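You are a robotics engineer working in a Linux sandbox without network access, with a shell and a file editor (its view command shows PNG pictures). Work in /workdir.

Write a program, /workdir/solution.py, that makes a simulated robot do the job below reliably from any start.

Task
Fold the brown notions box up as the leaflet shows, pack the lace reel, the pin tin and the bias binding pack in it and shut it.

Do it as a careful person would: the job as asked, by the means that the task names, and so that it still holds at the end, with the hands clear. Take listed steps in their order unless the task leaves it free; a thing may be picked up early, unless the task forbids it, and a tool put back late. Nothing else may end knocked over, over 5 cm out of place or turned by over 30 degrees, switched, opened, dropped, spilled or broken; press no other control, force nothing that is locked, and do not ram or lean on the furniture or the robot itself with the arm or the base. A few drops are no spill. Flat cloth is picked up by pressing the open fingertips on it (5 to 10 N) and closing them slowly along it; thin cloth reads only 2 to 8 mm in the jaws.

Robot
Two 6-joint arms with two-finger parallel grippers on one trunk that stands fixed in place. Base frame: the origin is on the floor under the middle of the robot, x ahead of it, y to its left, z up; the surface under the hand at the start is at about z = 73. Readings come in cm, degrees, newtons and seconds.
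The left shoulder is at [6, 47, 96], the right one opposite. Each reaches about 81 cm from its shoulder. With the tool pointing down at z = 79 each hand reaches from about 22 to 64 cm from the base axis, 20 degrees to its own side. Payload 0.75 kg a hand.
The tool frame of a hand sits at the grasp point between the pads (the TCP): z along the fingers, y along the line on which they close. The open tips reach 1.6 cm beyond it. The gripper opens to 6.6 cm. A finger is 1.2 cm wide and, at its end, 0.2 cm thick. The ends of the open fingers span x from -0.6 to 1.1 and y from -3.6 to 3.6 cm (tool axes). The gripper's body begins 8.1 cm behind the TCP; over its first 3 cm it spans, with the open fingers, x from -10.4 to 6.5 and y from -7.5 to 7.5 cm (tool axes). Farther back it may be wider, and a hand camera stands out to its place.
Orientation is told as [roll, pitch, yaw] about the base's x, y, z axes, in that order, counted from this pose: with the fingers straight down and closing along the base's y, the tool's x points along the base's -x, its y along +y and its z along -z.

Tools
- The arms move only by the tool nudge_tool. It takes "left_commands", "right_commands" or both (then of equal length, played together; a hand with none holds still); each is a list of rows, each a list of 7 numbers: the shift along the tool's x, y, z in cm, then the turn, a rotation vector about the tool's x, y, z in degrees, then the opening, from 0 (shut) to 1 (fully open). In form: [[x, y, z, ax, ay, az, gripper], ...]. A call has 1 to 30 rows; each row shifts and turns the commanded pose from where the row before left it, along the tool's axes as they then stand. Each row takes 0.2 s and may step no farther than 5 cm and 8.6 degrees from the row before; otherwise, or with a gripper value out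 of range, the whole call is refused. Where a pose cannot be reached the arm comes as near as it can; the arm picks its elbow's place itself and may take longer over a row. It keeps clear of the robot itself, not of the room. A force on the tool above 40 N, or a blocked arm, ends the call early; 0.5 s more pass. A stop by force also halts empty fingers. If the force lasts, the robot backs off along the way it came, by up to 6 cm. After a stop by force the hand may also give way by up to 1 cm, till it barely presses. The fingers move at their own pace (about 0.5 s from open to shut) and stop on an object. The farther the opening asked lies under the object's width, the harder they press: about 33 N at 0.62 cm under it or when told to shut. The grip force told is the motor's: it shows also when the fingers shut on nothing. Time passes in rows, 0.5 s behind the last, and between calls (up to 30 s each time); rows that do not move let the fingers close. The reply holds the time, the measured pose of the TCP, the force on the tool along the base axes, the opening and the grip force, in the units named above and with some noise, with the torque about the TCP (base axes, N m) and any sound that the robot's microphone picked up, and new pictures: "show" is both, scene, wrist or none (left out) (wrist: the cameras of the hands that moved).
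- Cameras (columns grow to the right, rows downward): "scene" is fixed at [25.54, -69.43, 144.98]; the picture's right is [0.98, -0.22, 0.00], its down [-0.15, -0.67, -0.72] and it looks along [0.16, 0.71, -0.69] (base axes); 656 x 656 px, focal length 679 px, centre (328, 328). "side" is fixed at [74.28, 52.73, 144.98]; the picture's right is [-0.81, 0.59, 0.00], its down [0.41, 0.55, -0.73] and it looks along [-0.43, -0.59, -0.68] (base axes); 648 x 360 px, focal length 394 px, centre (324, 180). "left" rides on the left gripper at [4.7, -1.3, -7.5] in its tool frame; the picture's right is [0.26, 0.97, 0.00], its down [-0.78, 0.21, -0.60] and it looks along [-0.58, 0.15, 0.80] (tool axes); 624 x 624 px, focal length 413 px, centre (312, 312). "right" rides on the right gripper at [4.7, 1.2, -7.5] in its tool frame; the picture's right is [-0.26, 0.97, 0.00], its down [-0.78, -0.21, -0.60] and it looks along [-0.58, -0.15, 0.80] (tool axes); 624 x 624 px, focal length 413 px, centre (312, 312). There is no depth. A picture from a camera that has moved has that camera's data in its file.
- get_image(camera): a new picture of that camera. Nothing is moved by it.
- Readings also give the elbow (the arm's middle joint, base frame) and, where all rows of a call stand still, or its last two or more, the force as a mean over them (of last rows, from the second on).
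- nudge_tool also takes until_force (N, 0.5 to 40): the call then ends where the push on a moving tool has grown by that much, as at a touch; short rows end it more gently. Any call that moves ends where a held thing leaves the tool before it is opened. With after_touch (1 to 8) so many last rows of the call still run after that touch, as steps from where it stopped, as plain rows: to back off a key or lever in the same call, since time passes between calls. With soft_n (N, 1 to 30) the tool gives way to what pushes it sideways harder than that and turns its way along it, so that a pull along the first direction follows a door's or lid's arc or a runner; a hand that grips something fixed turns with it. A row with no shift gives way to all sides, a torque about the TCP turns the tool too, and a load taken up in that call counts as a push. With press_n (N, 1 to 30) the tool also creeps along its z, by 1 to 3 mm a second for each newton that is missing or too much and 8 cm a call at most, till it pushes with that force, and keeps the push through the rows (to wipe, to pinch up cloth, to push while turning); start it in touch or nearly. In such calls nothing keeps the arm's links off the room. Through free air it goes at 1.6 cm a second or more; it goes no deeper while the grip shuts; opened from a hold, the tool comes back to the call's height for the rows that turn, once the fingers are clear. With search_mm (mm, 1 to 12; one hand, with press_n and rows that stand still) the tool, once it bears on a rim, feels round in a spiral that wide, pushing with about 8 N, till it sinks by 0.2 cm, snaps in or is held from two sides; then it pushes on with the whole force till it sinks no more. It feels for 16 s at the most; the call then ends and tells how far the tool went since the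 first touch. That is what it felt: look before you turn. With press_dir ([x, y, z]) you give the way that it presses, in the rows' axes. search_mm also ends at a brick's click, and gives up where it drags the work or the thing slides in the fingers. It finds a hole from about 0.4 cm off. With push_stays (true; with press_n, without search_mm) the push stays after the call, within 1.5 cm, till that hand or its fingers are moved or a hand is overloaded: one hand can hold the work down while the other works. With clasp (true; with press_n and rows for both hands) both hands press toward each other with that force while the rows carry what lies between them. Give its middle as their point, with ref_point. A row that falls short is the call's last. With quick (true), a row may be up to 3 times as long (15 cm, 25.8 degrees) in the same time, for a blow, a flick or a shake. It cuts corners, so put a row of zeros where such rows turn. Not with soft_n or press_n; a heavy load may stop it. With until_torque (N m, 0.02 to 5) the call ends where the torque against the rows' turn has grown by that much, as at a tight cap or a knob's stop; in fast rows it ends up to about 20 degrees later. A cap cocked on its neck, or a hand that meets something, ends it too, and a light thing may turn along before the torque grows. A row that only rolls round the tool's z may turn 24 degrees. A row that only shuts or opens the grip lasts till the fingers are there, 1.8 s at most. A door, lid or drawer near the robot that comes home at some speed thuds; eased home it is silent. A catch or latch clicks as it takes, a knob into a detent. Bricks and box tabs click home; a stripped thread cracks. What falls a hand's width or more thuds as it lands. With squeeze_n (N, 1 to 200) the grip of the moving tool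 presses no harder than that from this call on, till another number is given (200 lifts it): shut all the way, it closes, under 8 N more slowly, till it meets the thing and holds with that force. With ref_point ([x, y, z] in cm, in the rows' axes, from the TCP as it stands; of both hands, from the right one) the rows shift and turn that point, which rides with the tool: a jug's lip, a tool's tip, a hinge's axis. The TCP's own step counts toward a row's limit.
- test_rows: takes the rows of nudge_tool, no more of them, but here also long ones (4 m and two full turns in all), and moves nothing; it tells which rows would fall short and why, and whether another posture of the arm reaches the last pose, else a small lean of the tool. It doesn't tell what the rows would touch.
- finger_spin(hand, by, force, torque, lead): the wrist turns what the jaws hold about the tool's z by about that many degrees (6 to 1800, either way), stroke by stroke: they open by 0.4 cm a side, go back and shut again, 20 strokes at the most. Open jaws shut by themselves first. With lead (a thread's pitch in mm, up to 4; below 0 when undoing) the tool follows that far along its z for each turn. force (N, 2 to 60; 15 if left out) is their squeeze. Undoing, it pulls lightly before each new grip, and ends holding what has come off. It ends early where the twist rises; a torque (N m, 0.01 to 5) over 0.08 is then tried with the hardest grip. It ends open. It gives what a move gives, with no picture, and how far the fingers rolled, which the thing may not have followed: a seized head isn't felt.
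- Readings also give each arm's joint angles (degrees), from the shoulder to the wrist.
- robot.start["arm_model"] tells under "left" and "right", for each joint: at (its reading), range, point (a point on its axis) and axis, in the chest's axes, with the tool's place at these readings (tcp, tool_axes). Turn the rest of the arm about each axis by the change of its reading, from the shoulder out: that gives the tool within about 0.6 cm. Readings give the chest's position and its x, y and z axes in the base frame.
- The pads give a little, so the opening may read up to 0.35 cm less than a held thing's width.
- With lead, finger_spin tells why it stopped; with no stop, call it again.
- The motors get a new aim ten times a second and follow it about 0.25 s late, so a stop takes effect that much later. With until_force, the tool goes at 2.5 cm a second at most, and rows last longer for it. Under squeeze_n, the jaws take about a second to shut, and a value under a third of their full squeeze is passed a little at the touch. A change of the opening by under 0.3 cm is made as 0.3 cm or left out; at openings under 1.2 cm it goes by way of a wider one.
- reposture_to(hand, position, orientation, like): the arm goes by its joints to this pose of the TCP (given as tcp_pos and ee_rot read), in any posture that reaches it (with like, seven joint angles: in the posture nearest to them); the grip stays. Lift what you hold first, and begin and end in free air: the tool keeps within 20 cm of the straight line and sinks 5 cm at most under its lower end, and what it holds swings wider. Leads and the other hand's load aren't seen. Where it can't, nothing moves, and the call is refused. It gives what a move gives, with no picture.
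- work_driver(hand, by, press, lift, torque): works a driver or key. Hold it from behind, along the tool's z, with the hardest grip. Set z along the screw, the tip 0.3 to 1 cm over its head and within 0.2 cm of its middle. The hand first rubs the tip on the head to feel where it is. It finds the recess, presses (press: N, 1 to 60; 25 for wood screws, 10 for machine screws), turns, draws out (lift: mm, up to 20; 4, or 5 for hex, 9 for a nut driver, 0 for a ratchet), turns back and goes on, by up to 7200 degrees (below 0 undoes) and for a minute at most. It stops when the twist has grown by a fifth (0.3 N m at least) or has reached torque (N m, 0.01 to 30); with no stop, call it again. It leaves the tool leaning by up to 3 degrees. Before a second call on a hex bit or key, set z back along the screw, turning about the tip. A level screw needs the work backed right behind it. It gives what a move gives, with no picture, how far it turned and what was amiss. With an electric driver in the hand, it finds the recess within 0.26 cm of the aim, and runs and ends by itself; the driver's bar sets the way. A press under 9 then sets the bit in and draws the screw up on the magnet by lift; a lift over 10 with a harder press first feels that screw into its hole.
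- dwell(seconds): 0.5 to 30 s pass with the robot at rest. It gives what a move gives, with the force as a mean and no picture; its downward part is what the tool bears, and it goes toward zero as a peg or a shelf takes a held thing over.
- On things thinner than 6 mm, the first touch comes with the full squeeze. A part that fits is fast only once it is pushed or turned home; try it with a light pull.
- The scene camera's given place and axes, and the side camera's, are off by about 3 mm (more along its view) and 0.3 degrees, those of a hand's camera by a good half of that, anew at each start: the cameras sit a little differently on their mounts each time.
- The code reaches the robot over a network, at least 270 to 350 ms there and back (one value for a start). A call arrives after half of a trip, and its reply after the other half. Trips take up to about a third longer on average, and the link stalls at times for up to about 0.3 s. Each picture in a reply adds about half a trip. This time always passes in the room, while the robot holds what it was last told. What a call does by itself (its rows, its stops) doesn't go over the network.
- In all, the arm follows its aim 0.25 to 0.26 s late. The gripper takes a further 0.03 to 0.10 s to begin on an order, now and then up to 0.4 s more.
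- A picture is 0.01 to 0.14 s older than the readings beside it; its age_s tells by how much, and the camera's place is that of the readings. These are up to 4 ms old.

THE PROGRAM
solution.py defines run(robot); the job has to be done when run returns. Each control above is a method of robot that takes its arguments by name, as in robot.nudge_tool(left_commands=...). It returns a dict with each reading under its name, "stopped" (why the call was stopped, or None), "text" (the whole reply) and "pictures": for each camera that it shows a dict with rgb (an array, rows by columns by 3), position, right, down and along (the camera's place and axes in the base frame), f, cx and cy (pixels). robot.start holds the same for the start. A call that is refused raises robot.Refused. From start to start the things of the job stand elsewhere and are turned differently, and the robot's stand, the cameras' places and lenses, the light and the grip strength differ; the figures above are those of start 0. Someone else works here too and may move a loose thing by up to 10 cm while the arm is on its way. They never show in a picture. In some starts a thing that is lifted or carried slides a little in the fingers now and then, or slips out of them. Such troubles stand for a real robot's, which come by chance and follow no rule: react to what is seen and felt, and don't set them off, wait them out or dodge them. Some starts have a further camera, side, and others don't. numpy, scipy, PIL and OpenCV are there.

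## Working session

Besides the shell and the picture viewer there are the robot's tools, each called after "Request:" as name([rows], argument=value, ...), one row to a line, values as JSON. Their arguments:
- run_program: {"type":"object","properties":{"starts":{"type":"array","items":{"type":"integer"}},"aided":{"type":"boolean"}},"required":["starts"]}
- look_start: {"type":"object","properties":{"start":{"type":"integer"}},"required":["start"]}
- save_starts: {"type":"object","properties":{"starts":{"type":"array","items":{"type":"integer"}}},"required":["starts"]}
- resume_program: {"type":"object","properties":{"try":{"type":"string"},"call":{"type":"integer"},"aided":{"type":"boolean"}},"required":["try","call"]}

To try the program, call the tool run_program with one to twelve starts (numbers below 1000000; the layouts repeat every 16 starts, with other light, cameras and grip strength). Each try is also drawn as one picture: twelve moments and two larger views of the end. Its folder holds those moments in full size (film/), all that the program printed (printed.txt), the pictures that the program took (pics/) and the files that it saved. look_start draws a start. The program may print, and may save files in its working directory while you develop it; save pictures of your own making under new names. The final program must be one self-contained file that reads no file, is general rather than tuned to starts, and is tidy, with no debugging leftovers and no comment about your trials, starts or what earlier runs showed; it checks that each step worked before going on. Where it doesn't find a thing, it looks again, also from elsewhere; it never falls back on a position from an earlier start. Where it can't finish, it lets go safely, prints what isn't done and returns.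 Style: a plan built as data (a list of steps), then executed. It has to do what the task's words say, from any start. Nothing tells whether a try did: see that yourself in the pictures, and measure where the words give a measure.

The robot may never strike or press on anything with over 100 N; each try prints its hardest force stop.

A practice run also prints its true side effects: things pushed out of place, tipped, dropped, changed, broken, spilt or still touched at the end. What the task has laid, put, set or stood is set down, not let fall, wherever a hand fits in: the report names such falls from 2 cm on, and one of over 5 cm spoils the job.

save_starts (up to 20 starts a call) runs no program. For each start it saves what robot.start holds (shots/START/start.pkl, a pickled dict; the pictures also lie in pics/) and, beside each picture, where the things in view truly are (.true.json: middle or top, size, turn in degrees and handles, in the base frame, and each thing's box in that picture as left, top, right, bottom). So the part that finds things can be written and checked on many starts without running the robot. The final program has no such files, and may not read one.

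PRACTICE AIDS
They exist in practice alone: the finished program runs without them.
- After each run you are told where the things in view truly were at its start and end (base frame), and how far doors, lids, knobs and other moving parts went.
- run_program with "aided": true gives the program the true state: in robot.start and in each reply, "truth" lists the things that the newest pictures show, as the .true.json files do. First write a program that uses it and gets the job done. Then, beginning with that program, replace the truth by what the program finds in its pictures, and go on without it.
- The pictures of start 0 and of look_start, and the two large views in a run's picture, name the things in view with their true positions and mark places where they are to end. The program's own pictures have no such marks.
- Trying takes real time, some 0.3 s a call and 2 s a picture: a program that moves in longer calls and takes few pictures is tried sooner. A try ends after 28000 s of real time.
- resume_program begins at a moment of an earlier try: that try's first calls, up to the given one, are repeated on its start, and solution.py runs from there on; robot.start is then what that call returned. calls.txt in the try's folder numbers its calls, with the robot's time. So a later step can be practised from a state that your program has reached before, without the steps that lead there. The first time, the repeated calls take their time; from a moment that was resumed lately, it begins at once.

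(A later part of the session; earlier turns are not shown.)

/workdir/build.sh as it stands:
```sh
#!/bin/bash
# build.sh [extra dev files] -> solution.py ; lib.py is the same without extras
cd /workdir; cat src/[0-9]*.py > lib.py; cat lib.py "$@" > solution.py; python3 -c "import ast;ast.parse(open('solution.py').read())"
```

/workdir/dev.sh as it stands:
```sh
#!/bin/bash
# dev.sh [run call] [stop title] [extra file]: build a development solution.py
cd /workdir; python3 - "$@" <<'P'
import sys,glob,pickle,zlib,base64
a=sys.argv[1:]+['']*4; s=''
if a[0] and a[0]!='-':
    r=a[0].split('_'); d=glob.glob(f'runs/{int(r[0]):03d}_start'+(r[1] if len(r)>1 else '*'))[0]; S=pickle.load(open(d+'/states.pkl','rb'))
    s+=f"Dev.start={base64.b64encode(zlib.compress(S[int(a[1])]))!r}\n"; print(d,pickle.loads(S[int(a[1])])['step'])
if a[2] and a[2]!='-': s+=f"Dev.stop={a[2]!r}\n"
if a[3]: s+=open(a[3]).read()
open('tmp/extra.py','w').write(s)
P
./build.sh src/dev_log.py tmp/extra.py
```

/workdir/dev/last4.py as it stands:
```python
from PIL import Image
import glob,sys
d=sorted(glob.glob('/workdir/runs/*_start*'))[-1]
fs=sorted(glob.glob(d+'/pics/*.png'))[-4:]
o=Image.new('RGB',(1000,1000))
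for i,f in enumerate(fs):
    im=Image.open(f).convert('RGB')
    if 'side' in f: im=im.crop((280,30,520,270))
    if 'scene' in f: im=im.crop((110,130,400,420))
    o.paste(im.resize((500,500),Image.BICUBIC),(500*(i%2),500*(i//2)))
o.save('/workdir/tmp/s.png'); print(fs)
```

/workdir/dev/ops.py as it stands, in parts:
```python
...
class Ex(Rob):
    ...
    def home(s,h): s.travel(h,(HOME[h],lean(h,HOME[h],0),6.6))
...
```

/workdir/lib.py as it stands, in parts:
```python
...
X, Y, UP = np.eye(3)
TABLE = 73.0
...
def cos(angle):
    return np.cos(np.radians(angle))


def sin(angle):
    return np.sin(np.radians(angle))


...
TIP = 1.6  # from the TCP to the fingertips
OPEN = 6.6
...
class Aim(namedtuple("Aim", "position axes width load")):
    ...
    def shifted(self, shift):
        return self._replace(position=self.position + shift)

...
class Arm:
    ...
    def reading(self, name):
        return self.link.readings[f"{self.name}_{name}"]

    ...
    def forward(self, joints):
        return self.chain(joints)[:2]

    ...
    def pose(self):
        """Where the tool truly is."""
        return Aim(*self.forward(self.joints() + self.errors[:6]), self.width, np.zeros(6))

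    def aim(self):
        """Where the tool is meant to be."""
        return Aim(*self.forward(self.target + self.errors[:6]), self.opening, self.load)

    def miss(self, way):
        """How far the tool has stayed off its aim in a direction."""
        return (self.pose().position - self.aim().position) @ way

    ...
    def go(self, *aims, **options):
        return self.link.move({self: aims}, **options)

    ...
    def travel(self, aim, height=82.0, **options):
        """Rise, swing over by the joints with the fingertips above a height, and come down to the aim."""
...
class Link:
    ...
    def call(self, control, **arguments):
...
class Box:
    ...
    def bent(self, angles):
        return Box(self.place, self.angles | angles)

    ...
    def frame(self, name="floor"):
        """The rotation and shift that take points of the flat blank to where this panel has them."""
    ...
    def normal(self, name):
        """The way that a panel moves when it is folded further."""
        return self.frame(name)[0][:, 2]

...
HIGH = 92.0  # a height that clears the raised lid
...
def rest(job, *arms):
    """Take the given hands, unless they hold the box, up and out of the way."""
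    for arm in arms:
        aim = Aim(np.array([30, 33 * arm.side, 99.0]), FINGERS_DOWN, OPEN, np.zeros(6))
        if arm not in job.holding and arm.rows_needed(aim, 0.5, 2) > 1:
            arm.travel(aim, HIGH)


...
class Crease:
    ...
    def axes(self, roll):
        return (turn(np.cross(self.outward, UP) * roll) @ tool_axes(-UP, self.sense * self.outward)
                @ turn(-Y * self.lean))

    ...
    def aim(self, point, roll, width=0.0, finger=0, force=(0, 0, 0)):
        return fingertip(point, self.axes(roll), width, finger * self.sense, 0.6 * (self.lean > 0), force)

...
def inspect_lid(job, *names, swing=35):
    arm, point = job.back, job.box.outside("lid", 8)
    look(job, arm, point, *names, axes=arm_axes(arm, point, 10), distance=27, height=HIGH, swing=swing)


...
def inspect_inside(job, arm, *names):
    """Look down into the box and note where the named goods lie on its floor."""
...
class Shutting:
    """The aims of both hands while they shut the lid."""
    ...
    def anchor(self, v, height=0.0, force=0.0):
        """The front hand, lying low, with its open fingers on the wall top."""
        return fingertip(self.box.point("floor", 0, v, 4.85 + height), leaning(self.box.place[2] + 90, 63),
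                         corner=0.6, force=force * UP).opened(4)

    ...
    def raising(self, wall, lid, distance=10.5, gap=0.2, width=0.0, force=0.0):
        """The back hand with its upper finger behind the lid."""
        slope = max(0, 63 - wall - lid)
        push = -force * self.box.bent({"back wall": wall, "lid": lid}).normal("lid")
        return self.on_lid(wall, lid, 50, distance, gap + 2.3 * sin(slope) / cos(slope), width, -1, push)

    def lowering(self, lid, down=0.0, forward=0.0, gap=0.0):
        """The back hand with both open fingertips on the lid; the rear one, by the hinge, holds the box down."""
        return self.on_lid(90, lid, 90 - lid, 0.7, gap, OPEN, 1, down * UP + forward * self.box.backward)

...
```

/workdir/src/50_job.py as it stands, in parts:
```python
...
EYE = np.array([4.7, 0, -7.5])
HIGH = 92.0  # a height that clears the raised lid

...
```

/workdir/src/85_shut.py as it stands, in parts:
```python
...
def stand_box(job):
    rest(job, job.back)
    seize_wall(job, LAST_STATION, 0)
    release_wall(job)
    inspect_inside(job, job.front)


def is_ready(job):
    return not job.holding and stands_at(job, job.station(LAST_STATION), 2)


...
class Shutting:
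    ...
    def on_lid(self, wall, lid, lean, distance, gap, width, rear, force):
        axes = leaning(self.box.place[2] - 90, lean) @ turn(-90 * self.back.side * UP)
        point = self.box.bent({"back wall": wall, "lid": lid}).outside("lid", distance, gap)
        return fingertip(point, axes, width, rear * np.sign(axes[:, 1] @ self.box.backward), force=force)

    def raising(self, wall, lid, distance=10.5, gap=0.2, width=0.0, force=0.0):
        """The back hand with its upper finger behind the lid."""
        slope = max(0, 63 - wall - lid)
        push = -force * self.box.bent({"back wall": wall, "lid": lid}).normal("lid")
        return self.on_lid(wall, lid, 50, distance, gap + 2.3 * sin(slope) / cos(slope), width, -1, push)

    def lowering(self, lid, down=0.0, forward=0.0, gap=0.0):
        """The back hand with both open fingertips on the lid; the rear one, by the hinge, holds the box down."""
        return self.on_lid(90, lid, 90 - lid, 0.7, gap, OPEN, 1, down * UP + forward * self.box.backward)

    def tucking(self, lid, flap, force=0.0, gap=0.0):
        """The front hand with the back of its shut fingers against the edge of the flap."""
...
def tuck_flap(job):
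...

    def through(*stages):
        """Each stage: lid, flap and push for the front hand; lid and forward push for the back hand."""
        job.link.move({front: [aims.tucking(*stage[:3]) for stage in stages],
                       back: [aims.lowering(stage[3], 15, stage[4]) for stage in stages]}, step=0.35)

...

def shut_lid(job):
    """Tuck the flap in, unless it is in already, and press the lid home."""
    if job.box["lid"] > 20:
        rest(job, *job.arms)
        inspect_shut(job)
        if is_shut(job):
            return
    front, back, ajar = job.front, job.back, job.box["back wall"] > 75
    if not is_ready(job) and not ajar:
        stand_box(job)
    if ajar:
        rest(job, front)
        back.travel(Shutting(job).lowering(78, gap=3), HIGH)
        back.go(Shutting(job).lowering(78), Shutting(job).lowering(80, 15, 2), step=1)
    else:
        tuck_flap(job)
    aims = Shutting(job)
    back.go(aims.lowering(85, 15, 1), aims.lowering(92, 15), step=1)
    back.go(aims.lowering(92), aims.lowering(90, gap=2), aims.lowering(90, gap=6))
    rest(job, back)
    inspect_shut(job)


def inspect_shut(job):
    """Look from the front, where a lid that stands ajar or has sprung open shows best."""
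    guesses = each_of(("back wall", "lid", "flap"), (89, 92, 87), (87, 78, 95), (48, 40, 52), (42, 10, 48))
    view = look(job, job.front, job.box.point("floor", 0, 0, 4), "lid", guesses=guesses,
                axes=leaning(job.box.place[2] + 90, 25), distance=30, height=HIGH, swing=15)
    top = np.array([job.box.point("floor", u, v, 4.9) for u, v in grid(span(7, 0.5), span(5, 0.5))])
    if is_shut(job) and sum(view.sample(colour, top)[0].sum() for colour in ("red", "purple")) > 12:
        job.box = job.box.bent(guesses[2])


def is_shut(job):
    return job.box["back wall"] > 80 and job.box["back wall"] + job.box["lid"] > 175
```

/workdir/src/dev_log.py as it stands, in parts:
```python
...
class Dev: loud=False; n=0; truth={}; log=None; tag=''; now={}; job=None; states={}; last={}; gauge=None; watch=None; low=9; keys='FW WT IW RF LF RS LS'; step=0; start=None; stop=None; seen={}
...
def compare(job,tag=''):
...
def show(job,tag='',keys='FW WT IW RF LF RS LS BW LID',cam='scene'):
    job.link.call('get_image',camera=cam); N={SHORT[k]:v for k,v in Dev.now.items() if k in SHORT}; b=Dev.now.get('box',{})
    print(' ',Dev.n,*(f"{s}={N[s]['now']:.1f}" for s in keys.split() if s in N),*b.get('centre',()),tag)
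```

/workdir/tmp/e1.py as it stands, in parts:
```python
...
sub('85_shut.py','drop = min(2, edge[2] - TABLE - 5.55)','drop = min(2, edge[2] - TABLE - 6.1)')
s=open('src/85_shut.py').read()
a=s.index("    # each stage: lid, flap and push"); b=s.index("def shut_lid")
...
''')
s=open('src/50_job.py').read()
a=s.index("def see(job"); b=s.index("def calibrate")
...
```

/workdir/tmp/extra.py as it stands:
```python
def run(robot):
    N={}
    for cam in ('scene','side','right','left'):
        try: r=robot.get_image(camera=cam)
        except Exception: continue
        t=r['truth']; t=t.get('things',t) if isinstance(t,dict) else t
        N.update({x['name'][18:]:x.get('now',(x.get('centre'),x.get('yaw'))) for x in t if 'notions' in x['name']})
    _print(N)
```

Request:
resume_program(try="117_start10", call=496, aided=true)

```text
start 10: the program ran to its end; ended at 1117 s after 4 calls; force stops 0; side effects: notions box lid is still touched; picture: runs/118_start10/film.png
truly, at the start (base frame, cm): brown notions box middle [46.2, 9.1, 73.1], turned 4.0 degrees; lace reel middle [58.4, 43.7, 73.9], turned 37.0 degrees; brown notions box inside top [46.2, 9.3, 73.3], turned 4.0 degrees; pin tin middle [54.8, -32.7, 73.9], turned -133.0 degrees; bias binding pack middle [39.4, 44.2, 73.8], turned -132.0 degrees; brown notions box left lid wing middle [35.0, 26.8, 73.1], turned to 0.0 degrees (shut 90.0, open 0.0); brown notions box lid middle [45.0, 27.2, 73.1], turned to -0.0 degrees (shut 90.0, open 0.0); brown notions box lid flap middle [44.4, 35.5, 73.1], turned to 0.0 degrees (shut 90.0, open 0.0); brown notions box left back ear middle [34.6, 17.6, 73.1], turned to 0.0 degrees (shut 90.0, open 0.0); brown notions box back wall middle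 [45.6, 18.4, 73.1], turned to -0.0 degrees (shut 90.0, open 0.0); brown notions box right lid wing middle [54.9, 28.2, 73.1], turned to 0.0 degrees (shut 90.0, open 0.0); brown notions box left front ear middle [35.9, -1.2, 73.1], turned to -0.0 degrees (shut 90.0, open 0.0); brown notions box right back ear middle [56.6, 19.1, 73.1], turned to 0.0 degrees (shut 90.0, open 0.0); brown notions box left side middle [35.2, 8.3, 73.1], turned to 0.0 degrees (shut 90.0, open 0.0); brown notions box inner wall middle [47.3, -5.6, 73.1], turned to 0.0 degrees (shut 90.0, open 0.0); brown notions box wall top middle [47.1, -3.0, 73.1], turned to -0.0 degrees (shut 90.0, open 0.0)
truly, at the end (base frame, cm): brown notions box lid middle [37.3, 1.1, 78.5], turned to 88.1 degrees (shut 90.0, open 0.0); brown notions box lid flap middle [37.2, -6.9, 78.0], turned to 36.8 degrees (shut 90.0, open 0.0); brown notions box back wall middle [37.4, 7.4, 75.6], turned to 86.9 degrees (shut 90.0, open 0.0); brown notions box front wall middle [37.2, -6.6, 75.6], turned to 89.4 degrees (shut 90.0, open 0.0); brown notions box right lid wing middle [45.5, 0.6, 76.7], turned to 90.8 degrees (shut 90.0, open 0.0); brown notions box left lid wing middle [29.0, 0.8, 76.7], turned to 87.7 degrees (shut 90.0, open 0.0); brown notions box right side middle [46.0, 0.3, 75.6], turned to 90.0 degrees (shut 90.0, open 0.0); brown notions box left side middle [28.6, 0.4, 75.6], turned to 89.6 degrees (shut 90.0, open 0.0); box leaflet middle [72.1, 15.3, 86.3], turned -86.0 degrees
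truly, parts that move: brown notions box left lid wing turns from 90 (shut) to 0 (open) degrees: 0 at the start, 0 to 87.7 on the way, 87.7 at the end; brown notions box lid turns from 90 (shut) to 0 (open) degrees: -0 at the start, -0 to 88.1 on the way, 88.1 at the end; brown notions box lid flap turns from 90 (shut) to 0 (open) degrees: 0 at the start, 0 to 50.1 on the way, 36.8 at the end; brown notions box left back ear turns from 90 (shut) to 0 (open) degrees: 0 at the start, 0 to 89.5 on the way, 89.4 at the end; brown notions box back wall turns from 90 (shut) to 0 (open) degrees: -0 at the start, -0 to 86.9 on the way, 86.9 at the end; brown notions box right lid wing turns from 90 (shut) to 0 (open) degrees: 0 at the start, 0 to 94.1 on the way, 90.8 at the end; brown notions box left front ear turns from 90 (shut) to 0 (open) degrees: -0 at the start, -0 to -0 on the way, -0 at the end; brown notions box right back ear turns from 90 (shut) to 0 (open) degrees: 0 at the start, 0 to 89.4 on the way, 89.4 at the end
{'': ([37.3, 0.4, 73.1], -1.0), 'inside': (None, -1.0), 'lid': 88.1, 'lid flap': 36.8, 'wall top': 92.8, 'back wall': 86.9, 'front wall': 89.4, 'inner wall': 86.3, 'right back ear': 89.4, 'left back ear': 89.4, 'right lid wing': 90.8, 'right side': 90.0, 'left side': 89.6, 'left lid wing': 87.7}
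```

```bash
cd /workdir && python3 dev/last4.py
```

```text
['/workdir/runs/118_start10/pics/560_scene.png', '/workdir/runs/118_start10/pics/561_side.png', '/workdir/runs/118_start10/pics/562_right.png', '/workdir/runs/118_start10/pics/563_left.png']
```

View /workdir/tmp/s.png

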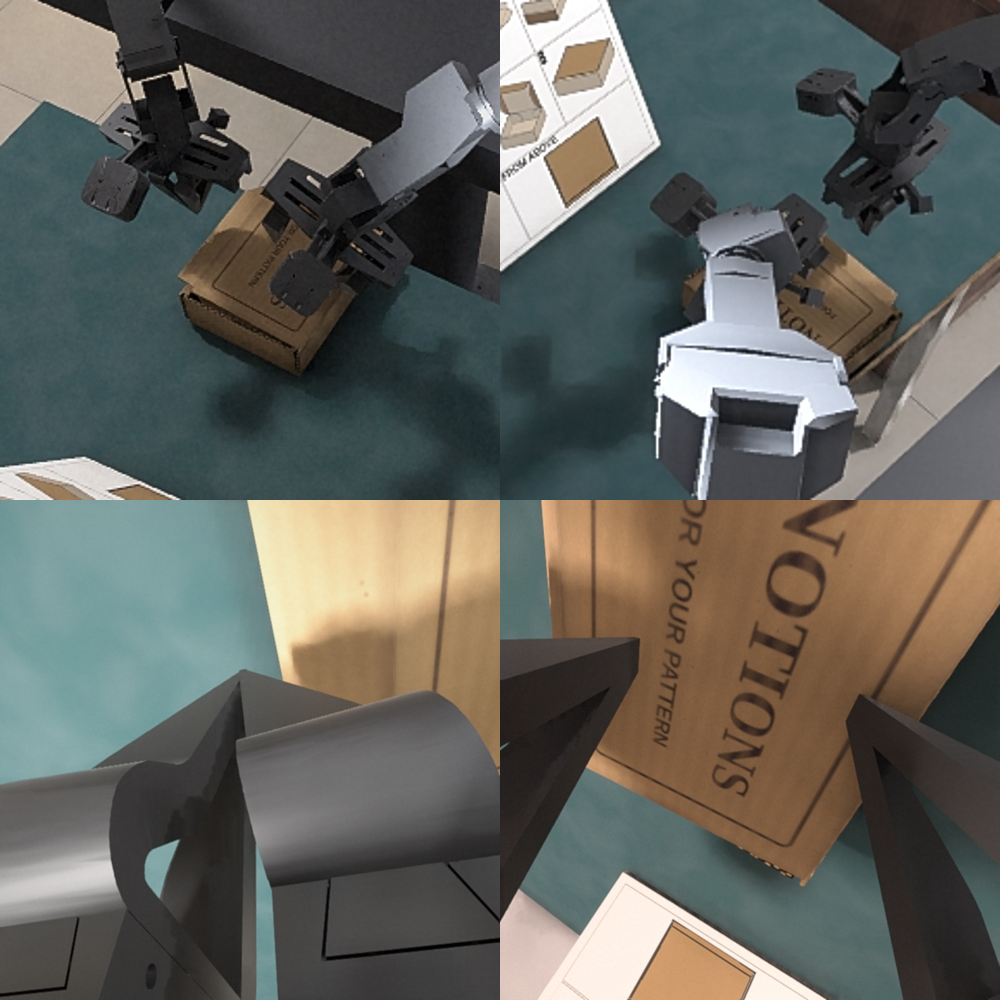

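```bash
cd /workdir && cat > tmp/x4.py <<'E'
Dev.loud=True
def tuck_flap(job):
    front, back = job.front, job.back
    rest(job, front)
    inspect_lid(job, "back wall", "lid", "flap", swing=20); compare(job,'back')
    inspect_inside(job, front); compare(job,'front')
    aims, (wall, lid, flap) = Shutting(job), (job.box[name] for name in ("back wall", "lid", "flap"))
    front.travel(aims.anchor(-6, 3), 84)
    front.go(aims.anchor(-6, 0.5), aims.anchor(-6), aims.anchor(-6, force=16), step=1)
    start = aims.raising(wall, lid, gap=1.2)
    back.travel(start.shifted(-6 * start.axes[:, 2]), HIGH)
    back.go(start, *(aims.raising(angle, lid, force=1) for angle in np.linspace(wall + 5, 90, 7)),
            *(aims.raising(90, max(lid, angle), distance, width=width, force=2)
              for angle, distance, width in ((0, 10.5, 0), (12, 9.5, 3), (24, 8.3, OPEN), (36, 7.3, OPEN))))
    def st(tag):
        a=back.pose(); ax,o=job.box.frame(); T=[ax.T@(a.position+a.axes@[0,f*a.width/2,TIP]-o) for f in(-1,1)]
        show(job,f"{tag} {T[0].round(2)}{T[1].round(2)} F={np.array(back.reading('ft_force')).round(0)}",'BW LID FL')
    st('raised')
    for off in (0,0.35,0.7,-0.3,-0.6,-0.9):
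        sh=off*job.box.backward
        back.go(*(a.shifted(sh) for a in(aims.lowering(45, 2, 2,gap=0.4), aims.lowering(45, 2, 2),aims.lowering(53, 2, 2), aims.lowering(61, 3, 2))))
        for F in (8,11,15):
            back.go(aims.lowering(64,F,3).shifted(sh)); st(f'off={off} F={F}')
        if off in(0,): job.link.call('get_image',camera=back.name)
        back.go(aims.lowering(61,3,2).shifted(sh),aims.lowering(45,0,2,gap=0.4).shifted(sh))
    raise Stop
E
./dev.sh 113_10 436 - tmp/x4.py
```

```text
runs/113_start10 shut the lid
```

Request:
resume_program(try="113_start10", call=436, aided=true)

```text
start 10: the program ran to its end; ended at 1055 s after 60 calls; force stops 0; side effects: notions box roll is still touched; notions box lid is still touched; picture: runs/119_start10/film.png
truly, at the start (base frame, cm): brown notions box middle [46.2, 9.1, 73.1], turned 4.0 degrees; lace reel middle [58.4, 43.7, 73.9], turned 37.0 degrees; brown notions box inside top [46.2, 9.3, 73.3], turned 4.0 degrees; pin tin middle [54.8, -32.7, 73.9], turned -133.0 degrees; bias binding pack middle [39.4, 44.2, 73.8], turned -132.0 degrees; brown notions box left lid wing middle [35.0, 26.8, 73.1], turned to 0.0 degrees (shut 90.0, open 0.0); brown notions box lid middle [45.0, 27.2, 73.1], turned to -0.0 degrees (shut 90.0, open 0.0); brown notions box lid flap middle [44.4, 35.5, 73.1], turned to 0.0 degrees (shut 90.0, open 0.0); brown notions box left back ear middle [34.6, 17.6, 73.1], turned to 0.0 degrees (shut 90.0, open 0.0); brown notions box back wall middle [45.6, 18.4, 73.1], turned to -0.0 degrees (shut 90.0, open 0.0); brown notions box right lid wing middle [54.9, 28.2, 73.1], turned to 0.0 degrees (shut 90.0, open 0.0); brown notions box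 left front ear middle [35.9, -1.2, 73.1], turned to -0.0 degrees (shut 90.0, open 0.0); brown notions box right back ear middle [56.6, 19.1, 73.1], turned to 0.0 degrees (shut 90.0, open 0.0); brown notions box left side middle [35.2, 8.3, 73.1], turned to 0.0 degrees (shut 90.0, open 0.0); brown notions box inner wall middle [47.3, -5.6, 73.1], turned to 0.0 degrees (shut 90.0, open 0.0); brown notions box wall top middle [47.1, -3.0, 73.1], turned to -0.0 degrees (shut 90.0, open 0.0)
truly, at the end (base frame, cm): brown notions box middle [38.2, 0.4, 73.1], turned -1.0 degrees; pin tin middle [41.1, -1.6, 74.2], turned -60.0 degrees; bias binding pack middle [38.2, 3.5, 74.1], turned 179.0 degrees; brown notions box wall top middle [38.1, -6.2, 77.9], turned to 95.0 degrees (shut 90.0, open 0.0); brown notions box lid middle [38.2, 2.1, 81.8], turned to 51.8 degrees (shut 90.0, open 0.0); brown notions box front wall middle [38.0, -6.5, 75.6], turned to 89.6 degrees (shut 90.0, open 0.0); brown notions box inner wall middle [38.1, -5.9, 75.5], turned to 84.9 degrees (shut 90.0, open 0.0); brown notions box lid flap middle [38.1, -4.9, 85.3], turned to 48.8 degrees (shut 90.0, open 0.0); brown notions box back wall middle [38.3, 7.3, 75.6], turned to 90.9 degrees (shut 90.0, open 0.0); brown notions box left back ear middle [32.3, 6.6, 75.6], turned to 100.4 degrees (shut 90.0, open 0.0); brown notions box left lid wing middle [29.9, 0.9, 80.6], turned to 87.6 degrees (shut 90.0, open 0.0); brown notions box right back ear middle [44.3, 6.3, 75.5], turned to 100.3 degrees (shut 90.0, open 0.0); brown notions box right lid wing middle [46.3, 0.6, 80.6], turned to 94.1 degrees (shut 90.0, open 0.0); brown notions box left side middle [29.5, 0.5, 75.6], turned to 89.8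 degrees (shut 90.0, open 0.0); brown notions box right side middle [46.8, 0.2, 75.6], turned to 90.0 degrees (shut 90.0, open 0.0); box leaflet middle [72.1, 15.3, 86.3], turned -86.0 degrees
truly, parts that move: brown notions box left lid wing turns from 90 (shut) to 0 (open) degrees: 0 at the start, 0 to 87.7 on the way, 87.6 at the end; brown notions box lid turns from 90 (shut) to 0 (open) degrees: -0 at the start, -0.9 to 64 on the way, 51.8 at the end; brown notions box lid flap turns from 90 (shut) to 0 (open) degrees: 0 at the start, 0 to 49 on the way, 48.8 at the end; brown notions box left back ear turns from 90 (shut) to 0 (open) degrees: 0 at the start, 0 to 103.1 on the way, 100.4 at the end; brown notions box back wall turns from 90 (shut) to 0 (open) degrees: -0 at the start, -0 to 91.1 on the way, 90.9 at the end; brown notions box right lid wing turns from 90 (shut) to 0 (open) degrees: 0 at the start, 0 to 94.1 on the way, 94.1 at the end; brown notions box left front ear turns from 90 (shut) to 0 (open) degrees: -0 at the start, -0 to 89.6 on the way, 89.6 at the end; brown notions box right back ear turns from 90 (shut) to 0 (open) degrees: 0 at the start, 0 to 102.7 on the way, 100.3 at the end
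back #439 t=972 [38.3  0.1 -0.8] [ 0.2 -0.4  0.2] FL=51/48
front #442 t=978 [38.2  0.1 -0.5] [ 0.1 -0.4  0.5]
  447 BW=90.5 LID=33.8 FL=48.3 38.1 0.5 73.1 raised [-0.23  3.   10.85][-0.23  7.25  5.81] F=[-5.  6.  6.]
  450 BW=90.6 LID=63.4 FL=48.3 38.1 0.5 73.1 off=0 F=8 [-0.19  0.55  8.04][-0.29  6.48  5.14] F=[-7. 10. 13.]
  452 BW=90.6 LID=63.4 FL=48.3 38.1 0.5 73.1 off=0 F=11 [-0.19  0.55  8.03][-0.28  6.46  5.14] F=[-8. 12. 17.]
  454 BW=90.6 LID=63.6 FL=48.3 38.1 0.5 73.1 off=0 F=15 [-0.2   0.56  7.99][-0.28  6.46  5.14] F=[-6. 10. 22.]
  459 BW=90.2 LID=63.7 FL=48.3 38.1 0.5 73.1 off=0.35 F=8 [-0.44  0.42  8.17][-0.44  6.27  5.27] F=[-4.  6. 10.]
  461 BW=90.5 LID=63.5 FL=48.3 38.1 0.5 73.1 off=0.35 F=11 [-0.45  0.4   8.12][-0.45  6.25  5.25] F=[-4.  5. 15.]
  463 BW=90.5 LID=63.5 FL=48.3 38.1 0.5 73.1 off=0.35 F=15 [-0.44  0.38  8.12][-0.43  6.23  5.25] F=[-2.  4. 21.]
  467 BW=90.5 LID=63.6 FL=48.3 38.1 0.4 73.1 off=0.7 F=8 [-0.51  0.81  7.9 ][-0.5   6.73  5.02] F=[-6.  8.  9.]
  469 BW=90.5 LID=63.7 FL=48.3 38.1 0.4 73.1 off=0.7 F=11 [-0.5   0.78  7.89][-0.49  6.7   5.01] F=[-4.  4. 13.]
  471 BW=90.6 LID=63.8 FL=48.3 38.1 0.4 73.1 off=0.7 F=15 [-0.5   0.81  7.87][-0.49  6.71  5.01] F=[-3.  5. 18.]
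  475 BW=90.6 LID=64.0 FL=48.3 38.1 0.4 73.1 off=-0.3 F=8 [-0.2   0.11  8.21][-0.28  6.03  5.33] F=[-7. 12. 16.]
  477 BW=90.6 LID=64.0 FL=48.3 38.1 0.4 73.1 off=-0.3 F=11 [-0.21  0.13  8.18][-0.28  6.02  5.33] F=[-6. 11. 19.]
  479 BW=90.6 LID=63.9 FL=48.3 38.1 0.4 73.1 off=-0.3 F=15 [-0.22  0.13  8.17][-0.28  6.01  5.34] F=[-7. 12. 23.]
  483 BW=90.6 LID=64.0 FL=48.2 38.2 0.4 73.1 off=-0.6 F=8 [-0.13 -0.09  8.32][-0.22  5.82  5.42] F=[-8. 12. 17.]
  485 BW=90.6 LID=63.9 FL=48.3 38.2 0.4 73.1 off=-0.6 F=11 [-0.13 -0.11  8.3 ][-0.22  5.81  5.43] F=[-10.  16.  20.]
  487 BW=90.7 LID=63.8 FL=48.4 38.2 0.4 73.1 off=-0.6 F=15 [-0.12 -0.1   8.28][-0.21  5.79  5.43] F=[-8. 13. 25.]
  491 BW=90.9 LID=63.5 FL=48.6 38.2 0.4 73.1 off=-0.9 F=8 [ 0.01 -0.16  8.31][-0.14  5.78  5.43] F=[-9. 16. 18.]
  493 BW=91.1 LID=63.3 FL=49.0 38.2 0.4 73.1 off=-0.9 F=11 [ 0.01 -0.22  8.29][-0.13  5.73  5.43] F=[-10.  16.  21.]
  495 BW=91.0 LID=63.3 FL=48.9 38.2 0.4 73.1 off=-0.9 F=15 [ 0.02 -0.22  8.28][-0.11  5.73  5.42] F=[-6. 13. 27.]
436:shut the lid #496 t=1055 [38.2  0.1 -0.5] [-0.  -0.3  0.5] LB=88/103! RB=87/103! WT=91/95! IW=90/85! BW=26/91! LID=1/63! LW=84/88!
stop at 496
```

```bash
cd /workdir && cat > tmp/e2.py <<'E'
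from dev.ed import sub, cut
s=open('src/85_shut.py').read()
a=s.index("    def raising(self"); b=s.index("    def lowering(self")
s=s[:a]+'''    def raising(self, wall, lid, gap=0.2, force=0.0):
        """The back hand with its upper finger behind the lid; it opens and slides down as the lid bends."""
        distance, width = np.interp(lid, (0, 12, 36), (10.5, 9.5, 7.3)), np.interp(lid, (2, 24), (0, OPEN))
        slope = max(0, 63 - wall - lid)
        push = -force * self.box.bent({"back wall": wall, "lid": lid}).normal("lid")
        return self.on_lid(wall, lid, 50, distance, gap + 2.3 * sin(slope) / cos(slope), width, -1, push)

'''+s[b:]
a=s.index("def tuck_flap"); b=s.index("    def through(")
s=s[:a]+'''def raise_lid(job):
    """While the front hand holds the box, push the back wall upright and the lid forward."""
    front, back = job.front, job.back
    rest(job, front)
    inspect_lid(job, "back wall", "lid", "flap", swing=20)
    inspect_inside(job, front)
    aims, wall, lid = Shutting(job), job.box["back wall"], job.box["lid"]
    front.travel(aims.anchor(-6, 3), 84)
    front.go(aims.anchor(-6, 0.5), aims.anchor(-6), aims.anchor(-6, force=16), step=1)
    start = aims.raising(wall, lid, 1.2)
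    back.travel(start.shifted(-6 * start.axes[:, 2]), HIGH)
    job.box = job.box.bent({"back wall": 48, "lid": 40})
    back.go(start, *(aims.raising(angle, lid, force=1) for angle in np.linspace(wall + 5, 90, 7)),
            *(aims.raising(90, angle, force=2) for angle in np.linspace(lid, max(lid, 36), 4)))
    for _ in range(3):
        back.go(aims.lowering(45, 2, 2), aims.lowering(53, 2, 2), aims.lowering(61, 3, 2))
        if back.miss(-job.box.backward) < 0.45:
            break
        back.go(aims.lowering(45, gap=0.6).shifted(0.5 * job.box.backward))


def tuck_flap(job):
    """While the back hand holds the box down and lowers the lid, bend the flap in behind the front wall."""
    front, back, aims, flap = job.front, job.back, Shutting(job), job.box["flap"]
    back.go(aims.lowering(61, 12, 3))
    front.go(aims.anchor(-6), aims.anchor(-6.2, 0.6), aims.anchor(-9, 0.6), aims.anchor(-13, 1))
    back.go(aims.lowering(64, 15, 3))
    front.go(aims.anchor(-14, 2.5))
    front.travel(aims.tucking(64, flap, gap=3.5), TABLE + 6)
    front.go(*[aims.tucking(64, flap, gap=0.7)] * 4)

'''+s[b:]
a=s.index("def shut_lid"); b=s.index("def inspect_shut")
s=s[:a]+'''def leave_lid(job):
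    """Draw the back hand off backward, so that a lid that has not caught can rise freely."""
    lid = 90 - np.degrees(np.arccos(-job.back.aim().axes[2, 2]))
    aims = [Shutting(job).lowering(angle, gap=0.7) for angle in np.linspace(lid, 45, 4)]
    job.back.go(*aims, aims[-1].shifted(11 * job.box.backward + 5 * UP))


def shut_lid(job):
    """Tuck the flap in, unless it is in already, and press the lid home."""
    if job.box["lid"] > 20:
        rest(job, *job.arms)
        inspect_shut(job)
        if is_shut(job):
            return
    back, ajar = job.back, job.box["back wall"] > 75
    if ajar:
        rest(job, job.front)
        back.travel(Shutting(job).lowering(78, gap=3), HIGH)
        back.go(Shutting(job).lowering(78), step=1)
    else:
        if not is_ready(job):
            stand_box(job)
        raise_lid(job)
    try:
        if not ajar:
            tuck_flap(job)
        back.go(*(Shutting(job).lowering(angle, 15, (92 - angle) / 7) for angle in (80, 85, 92)), step=1)
    finally:
        leave_lid(job)
    rest(job, back)
    inspect_shut(job)


'''+s[b:]
open('src/85_shut.py','w').write(s)
sub('50_job.py','HIGH = 92.0','HIGH = 95.0')
E
python3 tmp/e2.py && ./build.sh && python3 -m dev.dry 0 6 -c | tail -20 && ./dev.sh 113_10 463 - tmp/loud.py
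```

```text
0 lace [40. 34.] clear 3.4; pin  [ 43. -37.] clear 2.5; bias [50. 35.] clear 3.1; The box is folded, packed and shut.
   t=946 {'fold the near back ear in': (1.6, 'd405', 'd405', [], array([32. , -3.6, 76.7])), 'lock the tabs': (1.2, 'finger', 'plate', [], array([ 43.8, -20.6,  74.2])), 'set the near back ear square': (2.1, 'd405', 'd405', [], array([32.5,  3.6, 77.1])), 'shut the lid': (0.4, 'plate', 'plate', ['tuck_flap:through((64, flap + 6, 1.5, 64, 3), (64, 70, 3.5, 64, 4), (64, 85, 5.5'], array([37.5, -6.7, 80.5]))}
6 lace [57. 22.] clear 2.8; bias [63. 51.] clear 24.4; The box is folded, packed and shut.
   t=931 {'fold the near back ear in': (1.9, 'd405', 'd405', [], array([ 38.7, -15.1,  73.5])), 'lock the tabs': (1.3, 'plate', 'finger', [], array([38.6,  8.7, 82. ])), 'set the near back ear square': (2.1, 'd405', 'd405', [], array([ 38.4, -19.6,  73.5])), 'shut the lid': (0.4, 'plate', 'plate', ['tuck_flap:through((64, flap + 6, 1.5, 64, 3), (64, 70, 3.5, 64, 4), (64, 85, 5.5'], array([36.6, -3. , 78.4]))}
runs/113_start10 shut the lid
```

Request:
resume_program(try="113_start10", call=463, aided=true)

```text
start 10: the program ran to its end; ended at 1241 s after 84 calls; force stops 0; side effects: none; picture: runs/120_start10/film.png
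truly, at the start (base frame, cm): brown notions box middle [46.2, 9.1, 73.1], turned 4.0 degrees; lace reel middle [58.4, 43.7, 73.9], turned 37.0 degrees; brown notions box inside top [46.2, 9.3, 73.3], turned 4.0 degrees; pin tin middle [54.8, -32.7, 73.9], turned -133.0 degrees; bias binding pack middle [39.4, 44.2, 73.8], turned -132.0 degrees; brown notions box left lid wing middle [35.0, 26.8, 73.1], turned to 0.0 degrees (shut 90.0, open 0.0); brown notions box lid middle [45.0, 27.2, 73.1], turned to -0.0 degrees (shut 90.0, open 0.0); brown notions box lid flap middle [44.4, 35.5, 73.1], turned to 0.0 degrees (shut 90.0, open 0.0); brown notions box left back ear middle [34.6, 17.6, 73.1], turned to 0.0 degrees (shut 90.0, open 0.0); brown notions box back wall middle [45.6, 18.4, 73.1], turned to -0.0 degrees (shut 90.0, open 0.0); brown notions box right lid wing middle [54.9, 28.2, 73.1], turned to 0.0 degrees (shut 90.0, open 0.0); brown notions box left front ear middle [35.9, -1.2, 73.1], turned to -0.0 degrees (shut 90.0, open 0.0); brown notions box right back ear middle [56.6, 19.1, 73.1], turned to 0.0 degrees (shut 90.0, open 0.0); brown notions box left side middle [35.2, 8.3, 73.1], turned to 0.0 degrees (shut 90.0, open 0.0); brown notions box inner wall middle [47.3, -5.6, 73.1], turned to 0.0 degrees (shut 90.0, open 0.0); brown notions box wall top middle [47.1, -3.0, 73.1], turned to -0.0 degrees (shut 90.0, open 0.0)
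truly, at the end (base frame, cm): brown notions box middle [38.4, -0.6, 73.1], turned -1.0 degrees; lace reel middle [34.6, -2.9, 74.2], turned -49.0 degrees; button bowl middle [49.0, -57.0, 87.4], turned 0.0 degrees; brown notions box wall top middle [38.3, -7.2, 77.9], turned to 93.3 degrees (shut 90.0, open 0.0); brown notions box front wall middle [38.3, -7.6, 75.6], turned to 89.4 degrees (shut 90.0, open 0.0); brown notions box left back ear middle [32.5, 6.1, 75.6], turned to 89.4 degrees (shut 90.0, open 0.0); brown notions box inner wall middle [38.3, -6.8, 75.5], turned to 85.9 degrees (shut 90.0, open 0.0); brown notions box lid flap middle [38.3, -6.4, 75.6], turned to 85.3 degrees (shut 90.0, open 0.0); brown notions box back wall middle [38.5, 6.4, 75.6], turned to 87.5 degrees (shut 90.0, open 0.0); folded red blouse middle [46.8, 61.5, 75.7], turned -89.0 degrees; brown notions box left side middle [29.7, -0.5, 75.6], turned to 89.7 degrees (shut 90.0, open 0.0); brown notions box lid middle [38.4, 0.1, 77.7], turned to 94.3 degrees (shut 90.0, open 0.0); brown notions box left lid wing middle [30.1, 0.0, 75.9], turned to 87.8 degrees (shut 90.0, open 0.0); folded red blouse middle [47.5, 60.7, 73.9], turned -91.0 degrees; brown notions box right lid wing middle [46.5, -0.3, 75.9], turned to 92.5 degrees (shut 90.0, open 0.0); brown notions box right side middle [47.0, -0.8, 75.6], turned to 89.8 degrees (shut 90.0, open 0.0)
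truly, parts that move: brown notions box left lid wing turns from 90 (shut) to 0 (open) degrees: 0 at the start, 0 to 87.8 on the way, 87.8 at the end; brown notions box lid turns from 90 (shut) to 0 (open) degrees: -0 at the start, -0 to 94.3 on the way, 94.3 at the end; brown notions box lid flap turns from 90 (shut) to 0 (open) degrees: 0 at the start, -2.5 to 120.1 on the way, 85.3 at the end; brown notions box left back ear turns from 90 (shut) to 0 (open) degrees: 0 at the start, 0 to 102.4 on the way, 89.4 at the end; brown notions box back wall turns from 90 (shut) to 0 (open) degrees: -0 at the start, -0 to 91 on the way, 87.5 at the end; brown notions box right lid wing turns from 90 (shut) to 0 (open) degrees: 0 at the start, 0 to 94.1 on the way, 92.5 at the end; brown notions box left front ear turns from 90 (shut) to 0 (open) degrees: -0 at the start, -0 to 89.6 on the way, 89.6 at the end; brown notions box right back ear turns from 90 (shut) to 0 (open) degrees: 0 at the start, 0 to 102.4 on the way, 89.4 at the end
463:shut the lid #509 t=1142 [37.7 -0.1  0.5] [ 0.2 -0.2 -0.5] BW=49/50 LID=54/52 LW=86/86 FL=56/16!
509:shut the lid #542 t=1228 [38.5 -0.8 -0.9] [ 0.1 -0.2  0.1] WT=90/93! BW=88/88 LID=94/94 FL=87/85
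The box is folded, packed and shut.
```

```bash
cd /workdir; ls; wc -l src/*; cat build.sh dev.sh; ls runs | tail -15
```

```text
build.sh
dev
dev.sh
lib.py
lib0.py
mk.sh
pics
plot.py
runs
sheet.py
shots
solution.py
src
src_108
start0
tmp
    79 src/00_head.py
   350 src/10_arm.py
   132 src/20_box.py
   303 src/30_vision.py
    64 src/35_calib.py
   102 src/37_goods.py
   200 src/50_job.py
   164 src/60_goods.py
   300 src/70_front.py
   253 src/72_wall.py
   131 src/80_lid.py
   191 src/85_shut.py
    86 src/90_plan.py
    82 src/dev_log.py
  2437 total
#!/bin/bash
# build.sh [extra dev files] -> solution.py ; lib.py is the same without extras
cd /workdir; cat src/[0-9]*.py > lib.py; cat lib.py "$@" > solution.py; python3 -c "import ast;ast.parse(open('solution.py').read())"
#!/bin/bash
# dev.sh [run call] [stop title] [extra file]: build a development solution.py
cd /workdir; python3 - "$@" <<'P'
import sys,glob,pickle,zlib,base64
a=sys.argv[1:]+['']*4; s=''
if a[0] and a[0]!='-':
    r=a[0].split('_'); d=glob.glob(f'runs/{int(r[0]):03d}_start'+(r[1] if len(r)>1 else '*'))[0]; S=pickle.load(open(d+'/states.pkl','rb'))
    s+=f"Dev.start={base64.b64encode(zlib.compress(S[int(a[1])]))!r}\n"; print(d,pickle.loads(S[int(a[1])])['step'])
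if a[2] and a[2]!='-': s+=f"Dev.stop={a[2]!r}\n"
if a[3]: s+=open(a[3]).read()
open('tmp/extra.py','w').write(s)
P
./build.sh src/dev_log.py tmp/extra.py
113_start1
113_start10
113_start12
113_start3
113_start4
113_start5
113_start6
113_start8
114_start10
115_start10
116_start10
117_start10
118_start10
119_start10
120_start10
```

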